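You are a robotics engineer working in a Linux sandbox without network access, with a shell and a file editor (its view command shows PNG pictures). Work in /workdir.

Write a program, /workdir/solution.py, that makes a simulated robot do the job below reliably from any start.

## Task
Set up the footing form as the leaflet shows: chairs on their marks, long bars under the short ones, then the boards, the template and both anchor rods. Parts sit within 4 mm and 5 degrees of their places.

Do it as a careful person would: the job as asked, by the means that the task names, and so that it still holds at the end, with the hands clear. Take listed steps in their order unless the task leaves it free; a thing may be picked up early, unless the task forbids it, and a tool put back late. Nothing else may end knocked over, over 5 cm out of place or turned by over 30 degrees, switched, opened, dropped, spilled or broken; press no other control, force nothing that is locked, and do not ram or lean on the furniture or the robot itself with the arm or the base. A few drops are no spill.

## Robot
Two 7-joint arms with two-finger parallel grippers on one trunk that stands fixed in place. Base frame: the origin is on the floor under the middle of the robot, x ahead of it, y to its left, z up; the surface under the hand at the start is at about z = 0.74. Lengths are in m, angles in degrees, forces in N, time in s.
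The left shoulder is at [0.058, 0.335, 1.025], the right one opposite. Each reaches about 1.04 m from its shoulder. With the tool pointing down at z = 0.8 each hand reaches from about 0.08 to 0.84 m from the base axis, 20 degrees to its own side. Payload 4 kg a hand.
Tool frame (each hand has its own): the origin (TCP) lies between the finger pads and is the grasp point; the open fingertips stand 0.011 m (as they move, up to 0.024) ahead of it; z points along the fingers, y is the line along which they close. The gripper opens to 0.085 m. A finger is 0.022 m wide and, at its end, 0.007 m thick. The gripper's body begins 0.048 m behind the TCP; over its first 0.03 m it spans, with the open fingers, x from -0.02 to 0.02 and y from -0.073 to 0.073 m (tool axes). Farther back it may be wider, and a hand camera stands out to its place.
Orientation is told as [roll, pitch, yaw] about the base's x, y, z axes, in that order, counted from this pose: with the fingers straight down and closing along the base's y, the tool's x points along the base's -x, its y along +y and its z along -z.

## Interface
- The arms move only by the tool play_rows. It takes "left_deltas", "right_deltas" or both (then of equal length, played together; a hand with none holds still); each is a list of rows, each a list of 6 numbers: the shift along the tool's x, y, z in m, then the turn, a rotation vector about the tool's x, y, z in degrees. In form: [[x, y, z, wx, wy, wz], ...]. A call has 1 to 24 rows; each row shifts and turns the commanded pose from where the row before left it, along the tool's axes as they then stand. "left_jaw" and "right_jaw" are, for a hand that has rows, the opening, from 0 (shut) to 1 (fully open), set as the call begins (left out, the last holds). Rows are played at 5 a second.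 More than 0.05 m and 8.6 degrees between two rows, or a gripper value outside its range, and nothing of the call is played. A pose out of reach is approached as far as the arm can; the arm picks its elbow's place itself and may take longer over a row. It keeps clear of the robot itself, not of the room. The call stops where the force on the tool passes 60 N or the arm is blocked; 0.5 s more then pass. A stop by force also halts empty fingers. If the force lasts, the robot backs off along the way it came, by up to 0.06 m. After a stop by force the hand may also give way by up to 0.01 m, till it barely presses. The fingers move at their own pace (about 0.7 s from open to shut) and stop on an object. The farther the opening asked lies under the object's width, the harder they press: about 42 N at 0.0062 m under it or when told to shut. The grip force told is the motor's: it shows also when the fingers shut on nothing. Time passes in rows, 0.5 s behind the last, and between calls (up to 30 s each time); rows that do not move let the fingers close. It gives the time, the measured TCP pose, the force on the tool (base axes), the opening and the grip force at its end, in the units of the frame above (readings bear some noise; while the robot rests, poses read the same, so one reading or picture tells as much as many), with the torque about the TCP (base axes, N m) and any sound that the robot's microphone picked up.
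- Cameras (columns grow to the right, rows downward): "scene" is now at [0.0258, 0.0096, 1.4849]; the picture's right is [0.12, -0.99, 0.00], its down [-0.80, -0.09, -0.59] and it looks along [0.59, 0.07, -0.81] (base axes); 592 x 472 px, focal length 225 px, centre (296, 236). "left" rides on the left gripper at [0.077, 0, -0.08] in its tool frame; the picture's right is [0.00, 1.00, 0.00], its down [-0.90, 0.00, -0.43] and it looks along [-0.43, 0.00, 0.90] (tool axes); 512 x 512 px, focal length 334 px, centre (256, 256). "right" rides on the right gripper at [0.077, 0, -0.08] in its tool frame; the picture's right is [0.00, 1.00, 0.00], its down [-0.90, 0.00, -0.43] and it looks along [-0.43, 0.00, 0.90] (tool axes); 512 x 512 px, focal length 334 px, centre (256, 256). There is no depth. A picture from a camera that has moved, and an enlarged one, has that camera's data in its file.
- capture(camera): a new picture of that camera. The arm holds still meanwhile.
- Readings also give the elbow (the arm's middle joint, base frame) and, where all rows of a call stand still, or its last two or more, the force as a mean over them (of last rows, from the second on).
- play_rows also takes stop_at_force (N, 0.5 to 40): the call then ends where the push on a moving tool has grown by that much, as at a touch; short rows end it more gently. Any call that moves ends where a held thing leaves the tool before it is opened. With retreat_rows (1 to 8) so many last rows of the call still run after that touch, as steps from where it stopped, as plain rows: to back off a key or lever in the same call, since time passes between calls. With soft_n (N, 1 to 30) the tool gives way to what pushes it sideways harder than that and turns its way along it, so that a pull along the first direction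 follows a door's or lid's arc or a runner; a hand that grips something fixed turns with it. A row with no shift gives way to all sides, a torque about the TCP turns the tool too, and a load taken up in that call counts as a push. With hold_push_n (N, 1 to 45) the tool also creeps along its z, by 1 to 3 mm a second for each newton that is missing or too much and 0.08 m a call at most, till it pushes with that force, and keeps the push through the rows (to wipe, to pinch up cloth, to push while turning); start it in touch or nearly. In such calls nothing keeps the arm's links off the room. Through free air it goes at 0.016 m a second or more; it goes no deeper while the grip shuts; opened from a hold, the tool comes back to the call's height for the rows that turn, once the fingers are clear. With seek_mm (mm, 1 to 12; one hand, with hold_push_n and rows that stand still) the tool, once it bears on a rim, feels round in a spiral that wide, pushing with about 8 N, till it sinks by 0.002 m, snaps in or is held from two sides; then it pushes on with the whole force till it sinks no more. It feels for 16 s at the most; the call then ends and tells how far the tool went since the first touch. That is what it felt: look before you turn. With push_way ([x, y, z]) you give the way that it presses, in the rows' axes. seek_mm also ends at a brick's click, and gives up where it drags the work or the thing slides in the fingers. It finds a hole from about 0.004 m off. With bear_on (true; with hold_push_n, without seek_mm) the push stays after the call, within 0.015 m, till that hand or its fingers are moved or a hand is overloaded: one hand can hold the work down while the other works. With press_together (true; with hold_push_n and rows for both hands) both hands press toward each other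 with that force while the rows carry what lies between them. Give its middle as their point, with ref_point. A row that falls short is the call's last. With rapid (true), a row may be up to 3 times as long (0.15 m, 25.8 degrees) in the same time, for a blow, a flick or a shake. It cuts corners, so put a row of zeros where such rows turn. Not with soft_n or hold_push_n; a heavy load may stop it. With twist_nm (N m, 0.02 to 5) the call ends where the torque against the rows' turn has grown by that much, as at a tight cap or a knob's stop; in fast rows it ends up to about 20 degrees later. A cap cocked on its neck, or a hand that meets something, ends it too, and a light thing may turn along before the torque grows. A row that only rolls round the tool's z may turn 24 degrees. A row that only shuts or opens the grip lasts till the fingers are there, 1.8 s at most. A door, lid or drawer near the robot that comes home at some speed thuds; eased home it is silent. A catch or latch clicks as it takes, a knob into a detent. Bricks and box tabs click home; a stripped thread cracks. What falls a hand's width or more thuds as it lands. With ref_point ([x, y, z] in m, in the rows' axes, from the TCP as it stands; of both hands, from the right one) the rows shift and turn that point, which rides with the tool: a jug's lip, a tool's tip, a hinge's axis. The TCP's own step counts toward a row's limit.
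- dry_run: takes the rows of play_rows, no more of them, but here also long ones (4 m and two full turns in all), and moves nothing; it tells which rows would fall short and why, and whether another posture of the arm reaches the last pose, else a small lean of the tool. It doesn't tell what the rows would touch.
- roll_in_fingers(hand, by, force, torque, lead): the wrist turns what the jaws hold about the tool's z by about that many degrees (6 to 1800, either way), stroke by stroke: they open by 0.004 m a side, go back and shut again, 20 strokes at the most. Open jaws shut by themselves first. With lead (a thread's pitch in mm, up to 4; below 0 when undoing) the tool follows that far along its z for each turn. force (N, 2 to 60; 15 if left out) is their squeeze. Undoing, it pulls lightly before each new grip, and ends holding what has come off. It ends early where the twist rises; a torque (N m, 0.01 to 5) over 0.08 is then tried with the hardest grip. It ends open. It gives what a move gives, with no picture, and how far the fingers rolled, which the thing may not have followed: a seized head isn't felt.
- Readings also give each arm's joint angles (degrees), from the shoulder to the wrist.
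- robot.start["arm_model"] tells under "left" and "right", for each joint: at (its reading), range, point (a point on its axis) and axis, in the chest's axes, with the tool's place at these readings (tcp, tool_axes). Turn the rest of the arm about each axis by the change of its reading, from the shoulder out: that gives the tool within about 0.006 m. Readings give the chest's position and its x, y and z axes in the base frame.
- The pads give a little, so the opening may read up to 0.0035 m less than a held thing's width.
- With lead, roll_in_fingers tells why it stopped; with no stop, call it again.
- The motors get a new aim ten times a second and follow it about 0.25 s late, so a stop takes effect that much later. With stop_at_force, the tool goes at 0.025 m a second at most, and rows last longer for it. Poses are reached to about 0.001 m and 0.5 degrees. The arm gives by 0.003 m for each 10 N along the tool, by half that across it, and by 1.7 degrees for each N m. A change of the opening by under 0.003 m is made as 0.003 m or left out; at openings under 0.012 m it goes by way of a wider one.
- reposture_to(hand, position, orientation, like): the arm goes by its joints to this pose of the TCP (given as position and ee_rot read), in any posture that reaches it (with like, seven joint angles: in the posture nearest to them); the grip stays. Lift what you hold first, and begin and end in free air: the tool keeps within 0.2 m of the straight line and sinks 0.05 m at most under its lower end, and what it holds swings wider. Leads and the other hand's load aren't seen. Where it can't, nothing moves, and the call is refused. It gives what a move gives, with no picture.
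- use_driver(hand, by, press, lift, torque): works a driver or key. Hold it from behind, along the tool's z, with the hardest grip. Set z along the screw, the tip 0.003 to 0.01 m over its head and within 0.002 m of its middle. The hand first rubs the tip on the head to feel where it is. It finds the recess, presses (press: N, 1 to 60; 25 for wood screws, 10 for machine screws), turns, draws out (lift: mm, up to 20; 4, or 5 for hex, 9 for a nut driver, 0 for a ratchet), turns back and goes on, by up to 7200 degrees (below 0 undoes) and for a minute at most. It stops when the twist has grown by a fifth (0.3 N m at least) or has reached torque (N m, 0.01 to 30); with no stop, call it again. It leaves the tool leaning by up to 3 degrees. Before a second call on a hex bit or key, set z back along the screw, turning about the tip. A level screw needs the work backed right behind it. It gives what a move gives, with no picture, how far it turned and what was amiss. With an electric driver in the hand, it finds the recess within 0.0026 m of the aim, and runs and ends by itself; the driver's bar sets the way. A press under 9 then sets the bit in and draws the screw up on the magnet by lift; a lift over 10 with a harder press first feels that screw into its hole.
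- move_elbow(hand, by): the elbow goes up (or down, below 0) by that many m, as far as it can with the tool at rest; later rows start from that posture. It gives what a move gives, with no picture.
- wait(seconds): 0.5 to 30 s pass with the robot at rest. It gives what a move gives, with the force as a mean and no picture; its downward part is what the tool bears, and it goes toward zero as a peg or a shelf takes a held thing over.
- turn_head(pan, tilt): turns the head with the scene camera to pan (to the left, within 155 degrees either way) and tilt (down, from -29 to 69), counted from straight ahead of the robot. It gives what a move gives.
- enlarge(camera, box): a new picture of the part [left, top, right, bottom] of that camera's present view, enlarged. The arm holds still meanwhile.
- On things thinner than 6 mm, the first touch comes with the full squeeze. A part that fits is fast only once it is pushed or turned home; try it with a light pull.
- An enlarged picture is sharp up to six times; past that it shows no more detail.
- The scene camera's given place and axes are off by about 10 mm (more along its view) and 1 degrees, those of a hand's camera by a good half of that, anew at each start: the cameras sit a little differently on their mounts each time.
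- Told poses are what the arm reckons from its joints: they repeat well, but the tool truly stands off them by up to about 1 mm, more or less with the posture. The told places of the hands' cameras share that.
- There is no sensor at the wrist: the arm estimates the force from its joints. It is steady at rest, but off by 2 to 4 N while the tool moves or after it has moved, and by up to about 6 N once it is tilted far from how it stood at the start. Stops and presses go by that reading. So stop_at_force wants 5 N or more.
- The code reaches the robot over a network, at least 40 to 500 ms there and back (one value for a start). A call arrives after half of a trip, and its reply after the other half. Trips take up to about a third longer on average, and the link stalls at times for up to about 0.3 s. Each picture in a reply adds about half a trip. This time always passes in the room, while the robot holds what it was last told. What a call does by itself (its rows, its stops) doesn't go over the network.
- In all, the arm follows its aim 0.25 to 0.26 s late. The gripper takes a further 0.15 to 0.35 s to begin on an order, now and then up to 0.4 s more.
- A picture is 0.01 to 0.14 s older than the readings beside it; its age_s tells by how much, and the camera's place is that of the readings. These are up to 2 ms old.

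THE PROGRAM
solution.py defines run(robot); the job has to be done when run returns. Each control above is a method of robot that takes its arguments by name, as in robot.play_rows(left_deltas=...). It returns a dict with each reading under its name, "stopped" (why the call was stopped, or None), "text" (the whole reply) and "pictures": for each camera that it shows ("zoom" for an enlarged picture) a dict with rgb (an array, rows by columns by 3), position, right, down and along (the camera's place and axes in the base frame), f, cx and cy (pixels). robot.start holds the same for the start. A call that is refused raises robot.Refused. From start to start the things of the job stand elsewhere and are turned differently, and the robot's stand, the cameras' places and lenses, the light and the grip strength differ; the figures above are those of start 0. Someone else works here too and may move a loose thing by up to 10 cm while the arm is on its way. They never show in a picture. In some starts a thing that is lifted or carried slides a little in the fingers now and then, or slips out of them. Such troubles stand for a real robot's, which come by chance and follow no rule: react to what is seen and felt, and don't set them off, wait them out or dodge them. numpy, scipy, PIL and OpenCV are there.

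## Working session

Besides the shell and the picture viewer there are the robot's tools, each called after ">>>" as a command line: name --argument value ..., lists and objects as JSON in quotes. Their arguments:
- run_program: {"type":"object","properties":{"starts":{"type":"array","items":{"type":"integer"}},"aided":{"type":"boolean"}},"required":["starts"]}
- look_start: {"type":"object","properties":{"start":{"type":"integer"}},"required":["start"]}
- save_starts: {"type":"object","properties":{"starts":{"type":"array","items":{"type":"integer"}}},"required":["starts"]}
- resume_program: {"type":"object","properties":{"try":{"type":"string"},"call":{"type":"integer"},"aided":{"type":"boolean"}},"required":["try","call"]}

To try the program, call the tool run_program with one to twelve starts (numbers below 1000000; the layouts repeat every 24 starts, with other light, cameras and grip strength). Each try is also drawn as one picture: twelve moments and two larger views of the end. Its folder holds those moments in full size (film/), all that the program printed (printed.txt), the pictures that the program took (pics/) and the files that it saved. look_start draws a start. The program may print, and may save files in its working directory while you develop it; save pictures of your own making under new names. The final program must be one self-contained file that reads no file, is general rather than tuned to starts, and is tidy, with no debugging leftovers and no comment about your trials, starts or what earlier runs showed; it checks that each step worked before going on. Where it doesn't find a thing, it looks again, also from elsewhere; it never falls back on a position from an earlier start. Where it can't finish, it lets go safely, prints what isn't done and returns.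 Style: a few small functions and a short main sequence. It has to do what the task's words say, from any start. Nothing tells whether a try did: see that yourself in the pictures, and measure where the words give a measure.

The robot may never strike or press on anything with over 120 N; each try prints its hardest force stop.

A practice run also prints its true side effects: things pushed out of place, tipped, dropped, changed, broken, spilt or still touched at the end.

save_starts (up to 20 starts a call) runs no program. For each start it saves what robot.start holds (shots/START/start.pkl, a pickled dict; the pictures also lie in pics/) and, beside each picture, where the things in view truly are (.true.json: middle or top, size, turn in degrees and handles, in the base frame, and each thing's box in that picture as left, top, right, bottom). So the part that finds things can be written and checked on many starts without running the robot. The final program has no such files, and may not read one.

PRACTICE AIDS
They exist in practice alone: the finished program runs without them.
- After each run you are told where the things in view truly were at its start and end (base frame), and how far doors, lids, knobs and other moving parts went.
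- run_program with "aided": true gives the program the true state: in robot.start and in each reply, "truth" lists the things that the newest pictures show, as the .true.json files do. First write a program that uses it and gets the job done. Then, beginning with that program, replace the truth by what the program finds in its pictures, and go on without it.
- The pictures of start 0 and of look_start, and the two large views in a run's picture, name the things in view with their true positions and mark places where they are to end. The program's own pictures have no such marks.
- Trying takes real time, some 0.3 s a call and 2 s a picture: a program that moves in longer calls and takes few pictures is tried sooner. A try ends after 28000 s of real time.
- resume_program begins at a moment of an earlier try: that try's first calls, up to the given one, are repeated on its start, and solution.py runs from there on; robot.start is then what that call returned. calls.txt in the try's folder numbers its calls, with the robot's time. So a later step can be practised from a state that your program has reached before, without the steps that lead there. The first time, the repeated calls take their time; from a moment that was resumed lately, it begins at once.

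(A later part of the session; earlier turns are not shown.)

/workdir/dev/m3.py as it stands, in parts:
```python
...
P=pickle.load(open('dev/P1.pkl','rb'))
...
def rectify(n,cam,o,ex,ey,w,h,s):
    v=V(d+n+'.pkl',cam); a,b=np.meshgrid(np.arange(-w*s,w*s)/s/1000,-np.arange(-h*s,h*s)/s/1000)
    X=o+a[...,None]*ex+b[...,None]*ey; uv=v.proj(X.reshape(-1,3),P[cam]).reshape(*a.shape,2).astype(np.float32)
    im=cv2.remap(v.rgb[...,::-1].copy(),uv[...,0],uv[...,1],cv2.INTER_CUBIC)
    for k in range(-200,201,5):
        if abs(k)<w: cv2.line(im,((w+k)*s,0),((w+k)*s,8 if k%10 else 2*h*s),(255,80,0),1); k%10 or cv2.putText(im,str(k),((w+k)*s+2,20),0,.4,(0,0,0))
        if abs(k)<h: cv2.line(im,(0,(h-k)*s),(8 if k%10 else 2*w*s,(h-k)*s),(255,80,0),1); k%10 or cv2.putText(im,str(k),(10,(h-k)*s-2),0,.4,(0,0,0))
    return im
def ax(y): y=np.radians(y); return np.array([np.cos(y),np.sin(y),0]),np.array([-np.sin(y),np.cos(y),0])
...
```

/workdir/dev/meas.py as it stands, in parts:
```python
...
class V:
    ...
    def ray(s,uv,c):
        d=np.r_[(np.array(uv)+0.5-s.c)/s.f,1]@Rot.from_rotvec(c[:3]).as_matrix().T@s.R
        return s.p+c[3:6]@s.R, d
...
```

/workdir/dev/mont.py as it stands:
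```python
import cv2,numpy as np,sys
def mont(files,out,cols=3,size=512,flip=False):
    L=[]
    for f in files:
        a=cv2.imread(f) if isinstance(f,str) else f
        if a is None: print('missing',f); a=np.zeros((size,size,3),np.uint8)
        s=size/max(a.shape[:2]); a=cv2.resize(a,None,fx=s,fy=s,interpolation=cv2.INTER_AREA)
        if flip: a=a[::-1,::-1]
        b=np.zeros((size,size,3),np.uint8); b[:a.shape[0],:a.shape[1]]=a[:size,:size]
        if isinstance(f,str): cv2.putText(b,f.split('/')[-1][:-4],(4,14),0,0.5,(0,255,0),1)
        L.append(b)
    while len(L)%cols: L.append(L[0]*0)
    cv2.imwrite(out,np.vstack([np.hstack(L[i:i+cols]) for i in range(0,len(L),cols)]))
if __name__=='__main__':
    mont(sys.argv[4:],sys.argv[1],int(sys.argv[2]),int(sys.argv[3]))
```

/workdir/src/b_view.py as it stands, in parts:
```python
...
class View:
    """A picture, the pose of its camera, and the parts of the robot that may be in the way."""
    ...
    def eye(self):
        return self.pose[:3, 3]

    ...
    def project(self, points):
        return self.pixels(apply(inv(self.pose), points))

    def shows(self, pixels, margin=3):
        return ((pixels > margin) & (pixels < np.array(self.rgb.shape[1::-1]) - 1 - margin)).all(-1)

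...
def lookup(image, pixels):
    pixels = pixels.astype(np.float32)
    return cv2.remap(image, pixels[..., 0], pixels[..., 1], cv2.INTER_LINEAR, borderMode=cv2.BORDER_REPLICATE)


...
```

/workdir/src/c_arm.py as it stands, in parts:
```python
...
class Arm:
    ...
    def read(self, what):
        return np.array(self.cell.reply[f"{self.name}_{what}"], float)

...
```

>>> run_program --starts '[3,6,13,14,10,9]' --aided true

```text
start 3: the program ran to its end; ended at 73 s after 37 calls; force stops 0; side effects: none; picture: runs/008_start3/film.png
truly, at the start (base frame, m): casting board middle [0.641, -0.043, 0.753], turned -87.0 degrees; bar chair middle [0.824, -0.541, 0.77], turned -112.0 degrees; bar chair middle [0.859, -0.339, 0.77], turned 24.0 degrees; bar chair middle [0.478, -0.508, 0.77], turned -110.0 degrees; bar chair middle [0.664, -0.508, 0.77], turned -27.0 degrees; long rebar middle [0.609, -0.279, 0.759], turned -1.0 degrees; long rebar middle [0.445, -0.236, 0.746], turned -90.0 degrees; short rebar middle [0.608, -0.321, 0.759], turned -1.0 degrees; short rebar middle [0.922, -0.523, 0.746], turned -115.0 degrees; short form board middle [0.682, 0.184, 0.792], turned 2.0 degrees; short form board middle [0.743, 0.231, 0.792], turned -3.0 degrees; long form board middle [0.753, 0.284, 0.784], turned 0.0 degrees; long form board middle [0.627, 0.324, 0.784], turned -1.0 degrees; anchor template middle [0.691, 0.495, 0.749], turned 7.0 degrees; anchor rod middle [0.549, -0.522, 0.753], turned -117.0 degrees; anchor rod middle [0.679, -0.432, 0.753], turned 139.0 degrees
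truly, at the end (base frame, m): casting board middle [0.641, -0.043, 0.753], turned -87.0 degrees; bar chair middle [0.824, -0.541, 0.77], turned -112.0 degrees; bar chair middle [0.859, -0.339, 0.77], turned 24.0 degrees; bar chair middle [0.478, -0.508, 0.77], turned -110.0 degrees; bar chair middle [0.664, -0.508, 0.77], turned -27.0 degrees; long rebar middle [0.609, -0.279, 0.759], turned -1.0 degrees; long rebar middle [0.445, -0.236, 0.746], turned -90.0 degrees; short rebar middle [0.608, -0.321, 0.759], turned -1.0 degrees; short rebar middle [0.922, -0.523, 0.746], turned -115.0 degrees; short form board middle [0.682, 0.184, 0.792], turned 2.0 degrees; short form board middle [0.743, 0.231, 0.792], turned -3.0 degrees; long form board middle [0.753, 0.284, 0.784], turned 0.0 degrees; long form board middle [0.627, 0.324, 0.784], turned -1.0 degrees; anchor template middle [0.691, 0.495, 0.749], turned 7.0 degrees; anchor rod middle [0.549, -0.522, 0.753], turned -117.0 degrees; anchor rod middle [0.679, -0.432, 0.753], turned 139.0 degrees

start 6: the program ran to its end; ended at 70 s after 37 calls; force stops 0; side effects: none; picture: runs/008_start6/film.png
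truly, at the start (base frame, m): casting board middle [0.624, 0.113, 0.753], turned -88.0 degrees; bar chair middle [0.55, -0.387, 0.77], turned 159.0 degrees; bar chair middle [0.465, -0.252, 0.77], turned -169.0 degrees; bar chair middle [0.927, -0.235, 0.77], turned -91.0 degrees; bar chair middle [0.65, -0.356, 0.77], turned 48.0 degrees; long rebar middle [0.607, -0.152, 0.759], turned -9.0 degrees; long rebar middle [0.709, -0.446, 0.746], turned -163.0 degrees; short rebar middle [0.601, -0.193, 0.759], turned -9.0 degrees; short rebar middle [0.588, -0.276, 0.759], turned -9.0 degrees; short form board middle [0.64, 0.33, 0.792], turned 0.0 degrees; short form board middle [0.606, 0.377, 0.792], turned 1.0 degrees; long form board middle [0.627, 0.437, 0.784], turned -1.0 degrees; long form board middle [0.64, 0.48, 0.784], turned 0.0 degrees; anchor template middle [0.781, 0.607, 0.749], turned 32.0 degrees; anchor rod middle [0.819, -0.212, 0.753], turned -179.0 degrees; anchor rod middle [0.705, -0.274, 0.753], turned 165.0 degrees
truly, at the end (base frame, m): casting board middle [0.624, 0.113, 0.753], turned -88.0 degrees; bar chair middle [0.55, -0.387, 0.77], turned 159.0 degrees; bar chair middle [0.465, -0.252, 0.77], turned -169.0 degrees; bar chair middle [0.927, -0.235, 0.77], turned -91.0 degrees; bar chair middle [0.65, -0.356, 0.77], turned 48.0 degrees; long rebar middle [0.607, -0.152, 0.759], turned -9.0 degrees; long rebar middle [0.709, -0.446, 0.746], turned -163.0 degrees; short rebar middle [0.601, -0.193, 0.759], turned -9.0 degrees; short rebar middle [0.588, -0.276, 0.759], turned -9.0 degrees; short form board middle [0.64, 0.33, 0.792], turned 0.0 degrees; short form board middle [0.606, 0.377, 0.792], turned 1.0 degrees; long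 form board middle [0.627, 0.437, 0.784], turned -1.0 degrees; long form board middle [0.64, 0.48, 0.784], turned 0.0 degrees; anchor template middle [0.781, 0.607, 0.749], turned 32.0 degrees; anchor rod middle [0.819, -0.212, 0.753], turned -179.0 degrees; anchor rod middle [0.705, -0.274, 0.753], turned 165.0 degrees

start 13: the program ran to its end; ended at 78 s after 37 calls; force stops 0; side effects: none; picture: runs/008_start13/film.png
truly, at the start (base frame, m): casting board middle [0.627, 0.042, 0.753], turned -89.0 degrees; bar chair middle [0.466, -0.36, 0.77], turned 62.0 degrees; bar chair middle [0.746, -0.352, 0.77], turned 68.0 degrees; bar chair middle [0.466, -0.426, 0.77], turned -180.0 degrees; bar chair middle [0.888, -0.316, 0.77], turned -31.0 degrees; long rebar middle [0.585, -0.182, 0.759], turned 0.0 degrees; long rebar middle [0.585, -0.266, 0.759], turned 0.0 degrees; short rebar middle [0.662, -0.467, 0.746], turned -149.0 degrees; short rebar middle [0.585, -0.308, 0.759], turned 0.0 degrees; short form board middle [0.649, 0.275, 0.792], turned -8.0 degrees; short form board middle [0.64, 0.33, 0.792], turned 0.0 degrees; long form board middle [0.675, 0.37, 0.784], turned -2.0 degrees; long form board middle [0.728, 0.432, 0.784], turned -1.0 degrees; anchor template middle [0.664, 0.574, 0.749], turned 25.0 degrees; anchor rod middle [0.532, -0.368, 0.755], turned -41.0 degrees; anchor rod middle [0.83, 0.014, 0.753], turned 175.0 degrees
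truly, at the end (base frame, m): casting board middle [0.627, 0.042, 0.753], turned -89.0 degrees; bar chair middle [0.466, -0.36, 0.77], turned 62.0 degrees; bar chair middle [0.746, -0.352, 0.77], turned 68.0 degrees; bar chair middle [0.466, -0.426, 0.77], turned -180.0 degrees; bar chair middle [0.888, -0.316, 0.77], turned -31.0 degrees; long rebar middle [0.585, -0.182, 0.759], turned 0.0 degrees; long rebar middle [0.585, -0.266, 0.759], turned 0.0 degrees; short rebar middle [0.662, -0.467, 0.746], turned -149.0 degrees; short rebar middle [0.585, -0.308, 0.759], turned 0.0 degrees; short form board middle [0.649, 0.275, 0.792], turned -8.0 degrees; short form board middle [0.64, 0.33, 0.792], turned 0.0 degrees; long form board middle [0.675, 0.37, 0.784], turned -2.0 degrees; long form board middle [0.728, 0.432, 0.784], turned -1.0 degrees; anchor template middle [0.664, 0.574, 0.749], turned 25.0 degrees; anchor rod middle [0.532, -0.368, 0.755], turned -41.0 degrees; anchor rod middle [0.83, 0.014, 0.753], turned 175.0 degrees

start 14: the program ran to its end; ended at 69 s after 37 calls; force stops 0; side effects: none; picture: runs/008_start14/film.png
truly, at the start (base frame, m): casting board middle [0.695, -0.023, 0.753], turned 180.0 degrees; bar chair middle [0.715, -0.548, 0.77], turned 102.0 degrees; bar chair middle [0.65, -0.479, 0.77], turned -97.0 degrees; bar chair middle [0.832, -0.463, 0.77], turned 1.0 degrees; bar chair middle [0.666, -0.612, 0.77], turned 98.0 degrees; long rebar middle [0.603, -0.271, 0.759], turned 8.0 degrees; long rebar middle [0.615, -0.354, 0.759], turned 8.0 degrees; short rebar middle [0.609, -0.312, 0.759], turned 8.0 degrees; short rebar middle [0.542, -0.539, 0.746], turned -45.0 degrees; short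 form board middle [0.733, 0.168, 0.792], turned 1.0 degrees; short form board middle [0.713, 0.234, 0.792], turned 3.0 degrees; long form board middle [0.68, 0.28, 0.784], turned 0.0 degrees; long form board middle [0.714, 0.328, 0.784], turned -3.0 degrees; anchor template middle [0.71, 0.424, 0.749], turned 11.0 degrees; anchor rod middle [0.74, -0.4, 0.753], turned -178.0 degrees; anchor rod middle [0.888, -0.348, 0.753], turned 146.0 degrees
truly, at the end (base frame, m): casting board middle [0.695, -0.023, 0.753], turned 180.0 degrees; bar chair middle [0.715, -0.548, 0.77], turned 102.0 degrees; bar chair middle [0.65, -0.479, 0.77], turned -97.0 degrees; bar chair middle [0.832, -0.463, 0.77], turned 1.0 degrees; bar chair middle [0.666, -0.612, 0.77], turned 98.0 degrees; long rebar middle [0.603, -0.271, 0.759], turned 8.0 degrees; long rebar middle [0.615, -0.354, 0.759], turned 8.0 degrees; short rebar middle [0.609, -0.312, 0.759], turned 8.0 degrees; short rebar middle [0.542, -0.539, 0.746], turned -45.0 degrees; short form board middle [0.733, 0.168, 0.792], turned 1.0 degrees; short form board middle [0.713, 0.234, 0.792], turned 3.0 degrees; long form board middle [0.68, 0.28, 0.784], turned 0.0 degrees; long form board middle [0.714, 0.328, 0.784], turned -3.0 degrees; anchor template middle [0.71, 0.424, 0.749], turned 11.0 degrees; anchor rod middle [0.74, -0.4, 0.753], turned -178.0 degrees; anchor rod middle [0.888, -0.348, 0.753], turned 146.0 degrees

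start 10: the program ran to its end; ended at 77 s after 37 calls; force stops 0; side effects: none; picture: runs/008_start10/film.png
truly, at the start (base frame, m): casting board middle [0.682, -0.003, 0.753], turned -89.0 degrees; bar chair middle [0.707, -0.57, 0.77], turned 159.0 degrees; bar chair middle [0.602, -0.455, 0.77], turned -118.0 degrees; bar chair middle [0.699, -0.472, 0.77], turned -115.0 degrees; bar chair middle [0.772, -0.492, 0.77], turned -54.0 degrees; long rebar middle [0.603, -0.253, 0.759], turned -1.0 degrees; long rebar middle [0.601, -0.337, 0.759], turned -1.0 degrees; short rebar middle [0.602, -0.295, 0.759], turned -1.0 degrees; short rebar middle [0.865, -0.45, 0.746], turned 57.0 degrees; short form board middle [0.699, 0.237, 0.792], turned -2.0 degrees; short form board middle [0.69, 0.28, 0.792], turned 0.0 degrees; long form board middle [0.708, 0.324, 0.784], turned 0.0 degrees; long form board middle [0.692, 0.376, 0.784], turned 2.0 degrees; anchor template middle [0.704, 0.457, 0.749], turned 5.0 degrees; anchor rod middle [0.768, -0.407, 0.753], turned 64.0 degrees; anchor rod middle [0.88, -0.131, 0.753], turned -7.0 degrees
truly, at the end (base frame, m): casting board middle [0.682, -0.003, 0.753], turned -89.0 degrees; bar chair middle [0.707, -0.57, 0.77], turned 159.0 degrees; bar chair middle [0.602, -0.455, 0.77], turned -118.0 degrees; bar chair middle [0.699, -0.472, 0.77], turned -115.0 degrees; bar chair middle [0.772, -0.492, 0.77], turned -54.0 degrees; long rebar middle [0.603, -0.253, 0.759], turned -1.0 degrees; long rebar middle [0.601, -0.337, 0.759], turned -1.0 degrees; short rebar middle [0.602, -0.295, 0.759], turned -1.0 degrees; short rebar middle [0.865, -0.45, 0.746], turned 57.0 degrees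; short form board middle [0.699, 0.237, 0.792], turned -2.0 degrees; short form board middle [0.69, 0.28, 0.792], turned 0.0 degrees; long form board middle [0.708, 0.324, 0.784], turned 0.0 degrees; long form board middle [0.692, 0.376, 0.784], turned 2.0 degrees; anchor template middle [0.704, 0.457, 0.749], turned 5.0 degrees; anchor rod middle [0.768, -0.407, 0.753], turned 64.0 degrees; anchor rod middle [0.88, -0.131, 0.753], turned -7.0 degrees

start 9: the program ran to its end; ended at 73 s after 37 calls; force stops 0; side effects: none; picture: runs/008_start9/film.png
truly, at the start (base frame, m): casting board middle [0.612, -0.084, 0.753], turned -89.0 degrees; bar chair middle [0.751, -0.52, 0.77], turned -59.0 degrees; bar chair middle [0.587, -0.534, 0.77], turned -81.0 degrees; bar chair middle [0.655, -0.629, 0.77], turned -56.0 degrees; bar chair middle [0.673, -0.556, 0.77], turned 119.0 degrees; long rebar middle [0.562, -0.327, 0.759], turned 8.0 degrees; long rebar middle [0.574, -0.41, 0.759], turned 8.0 degrees; short rebar middle [0.568, -0.369, 0.759], turned 8.0 degrees; short rebar middle [0.579, -0.452, 0.759], turned 8.0 degrees; short form board middle [0.637, 0.139, 0.792], turned -2.0 degrees; short form board middle [0.64, 0.18, 0.792], turned 0.0 degrees; long form board middle [0.701, 0.222, 0.784], turned -3.0 degrees; long form board middle [0.652, 0.305, 0.784], turned -3.0 degrees; anchor template middle [0.716, 0.449, 0.749], turned 19.0 degrees; anchor rod middle [0.833, -0.178, 0.753], turned 15.0 degrees; anchor rod middle [0.508, -0.599, 0.753], turned 18.0 degrees
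truly, at the end (base frame, m): casting board middle [0.612, -0.084, 0.753], turned -89.0 degrees; bar chair middle [0.751, -0.52, 0.77], turned -59.0 degrees; bar chair middle [0.587, -0.534, 0.77], turned -81.0 degrees; bar chair middle [0.655, -0.629, 0.77], turned -56.0 degrees; bar chair middle [0.673, -0.556, 0.77], turned 119.0 degrees; long rebar middle [0.562, -0.327, 0.759], turned 8.0 degrees; long rebar middle [0.574, -0.41, 0.759], turned 8.0 degrees; short rebar middle [0.568, -0.369, 0.759], turned 8.0 degrees; short rebar middle [0.579, -0.452, 0.759], turned 8.0 degrees; short form board middle [0.637, 0.139, 0.792], turned -2.0 degrees; short form board middle [0.64, 0.18, 0.792], turned 0.0 degrees; long form board middle [0.701, 0.222, 0.784], turned -3.0 degrees; long form board middle [0.652, 0.305, 0.784], turned -3.0 degrees; anchor template middle [0.716, 0.449, 0.749], turned 19.0 degrees; anchor rod middle [0.833, -0.178, 0.753], turned 15.0 degrees; anchor rod middle [0.508, -0.599, 0.753], turned 18.0 degrees
```

```bash
cd /workdir
cat > dev/load.py <<'E'
import pickle,sys,glob
sys.path.insert(0,'/workdir/dev')
from mont import mont
for f in sorted(glob.glob('/workdir/src/[a-d]_*.py')): exec(open(f).read())
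def load(s): return pickle.load(open(f'/workdir/runs/008_start{s}/data.pkl','rb'))
E
python3 - <<'E'
exec(open('dev/load.py').read())
L=[]
for s in (3,6,13,14,10,9):
    D,T,S=load(s)
    print(s,[(t['name'],t['centre'],t['size'],t['yaw'],t['tilt']) for t in T if t['name'] in('rod block','bar rest','footing leaflet')], D['tile0']['pic']['f'])
    L+=[D[k]['pic']['rgb'][...,::-1] for k in ('tile2','tile1','tile0','look_right0')]
mont(L[:16],'pics/m1.png',4,420)
E
```

```text
3 [] 729.6
6 [] 728.9
13 [] 729.2
14 [] 728.7
10 [] 729.6
9 [] 728.3
```

View /workdir/pics/m1.png

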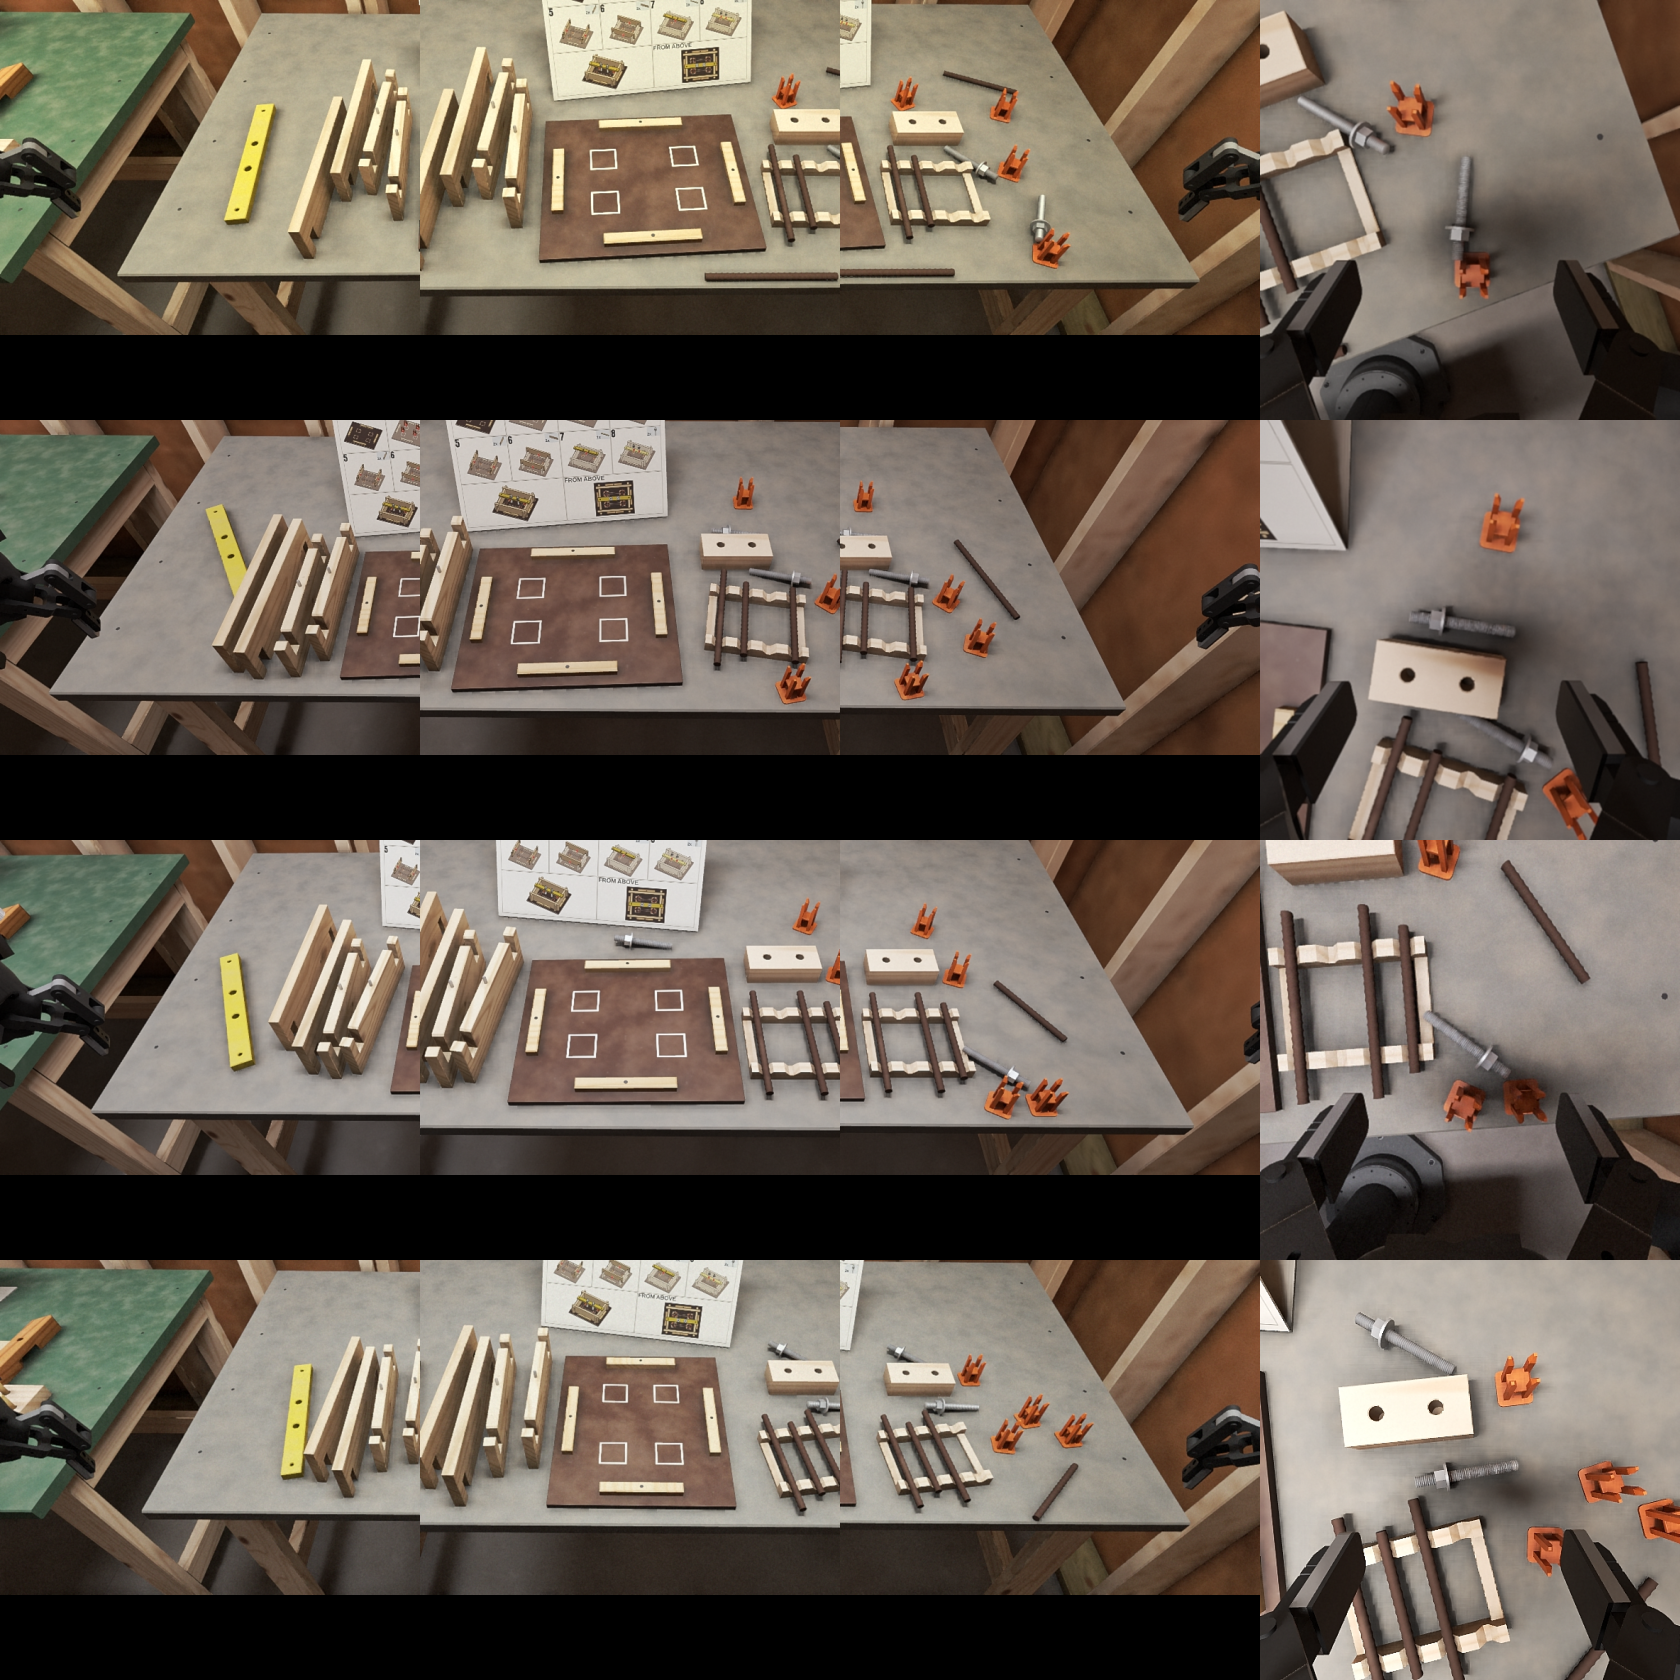

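```bash
cd /workdir; cat > dev/t1.py <<'E'
exec(open('dev/load.py').read())
def top(view,z,x0,x1,y0,y1,res):
    X,Y=np.meshgrid(np.arange(x0,x1,res),np.arange(y0,y1,res)); P=np.stack([X,Y,0*X+z],-1)
    px=view.project(P); return lookup(view.rgb,px),view.shows(px)
L=[]
for s in (3,6,13,14):
    D,T,S=load(s)
    for k in ('tile1','look_right0'):
        v=View(D[k]['pic'],np.eye(4),[])
        im,ok=top(v,0.75,0.43,0.95,-0.6,0.3,0.004)
        lg=np.log(im[ok]+4); ch=lg-lg.mean(1,keepdims=True); sat=norm(ch,axis=1); tint=np.median(ch[sat<np.percentile(sat,40)],0)
        lg=np.log(cv2.GaussianBlur(v.rgb,(0,0),0.8)+4)-tint
        rg=lg[...,0]-lg[...,1]; gb=lg[...,1]-lg[...,2]
        print(s,k,tint.round(3))
        L+= [cv2.applyColorMap(np.clip(rg/1.0*255+30,0,255).astype(np.uint8),cv2.COLORMAP_TURBO),cv2.applyColorMap(np.clip(gb/1.0*255+30,0,255).astype(np.uint8),cv2.COLORMAP_TURBO)]
bar=cv2.applyColorMap(np.clip(np.tile(np.arange(0,1.0,1/1680)*255+30,(20,1)),0,255).astype(np.uint8),cv2.COLORMAP_TURBO)
mont(L[:12],'pics/m1.png',4,420); a=cv2.imread('pics/m1.png'); bar=bar[:,:1680].copy(); bar[:,::168]=0; cv2.imwrite('pics/m1.png',np.vstack([a,bar]))
E
python3 dev/t1.py
```

```text
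3 tile1 [ 0.082  0.038 -0.122]
3 look_right0 [ 0.064  0.004 -0.068]
6 tile1 [ 0.052 -0.003 -0.048]
6 look_right0 [ 0.053 -0.01  -0.043]
13 tile1 [ 0.033 -0.    -0.032]
13 look_right0 [ 0.041 -0.007 -0.033]
14 tile1 [ 0.031  0.013 -0.044]
14 look_right0 [ 0.042  0.004 -0.046]
```

View /workdir/pics/m1.png

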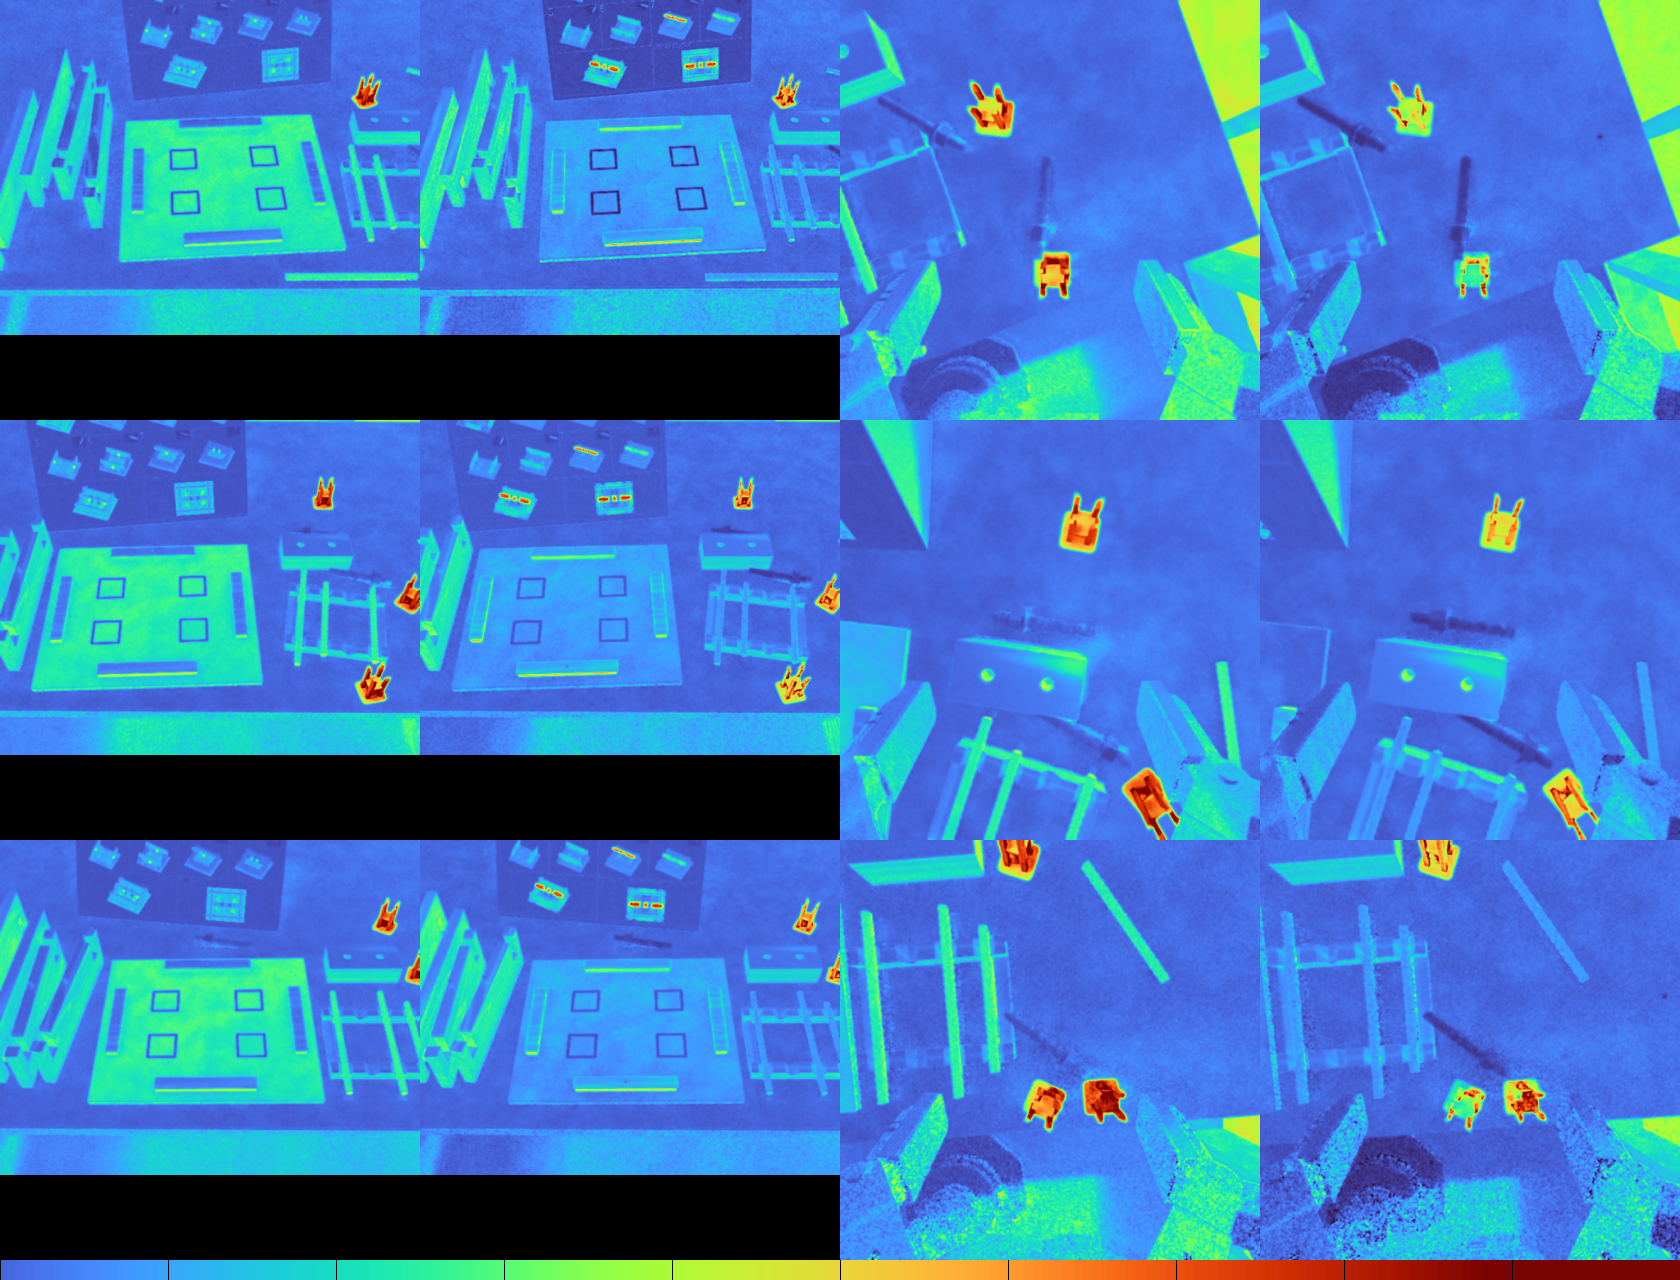

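```bash
cd /workdir; cat > dev/t2.py <<'E'
import sys; sys.path.insert(0,'dev')
src=open('dev/m3.py').read().split('e1,e2=ax(6)')[0]; exec(src)
e1,e2=ax(0)
a=rectify('rack0','right',np.array([.585,-.195,.762]),-e2,e1,100,75,4)
b=rectify('rack0','right',np.array([.76,-.195,.78]),-e2,e1,70,36,4)
e1,e2=ax(70); r=rectify('rod0','right',np.array([.801,-.406,.7535]),-e1*.993+.12*Z,-e2,66,22,6)
W=np.zeros((600,1600,3),np.uint8); W[:600,:800]=a; W[:288,800:1360]=b; W[300:564,800:1592]=r
cv2.imwrite('pics/m1.png',W)
d='runs/005_start0/'; v=V(d+'cb.pkl','right')
pts=[]
for uv in [(125,171),(497,219)]:
    p,r=v.ray(uv,P['right']); pts.append(p+r*(0.742-p[2])/r[2])
print(pts,np.linalg.norm(pts[0]-pts[1]))
E
python3 dev/t2.py
```

```text
[array([ 0.88832246, -0.04890191,  0.742     ]), array([0.95230352, 0.36950556, 0.742     ])] 0.4232710532780624
```

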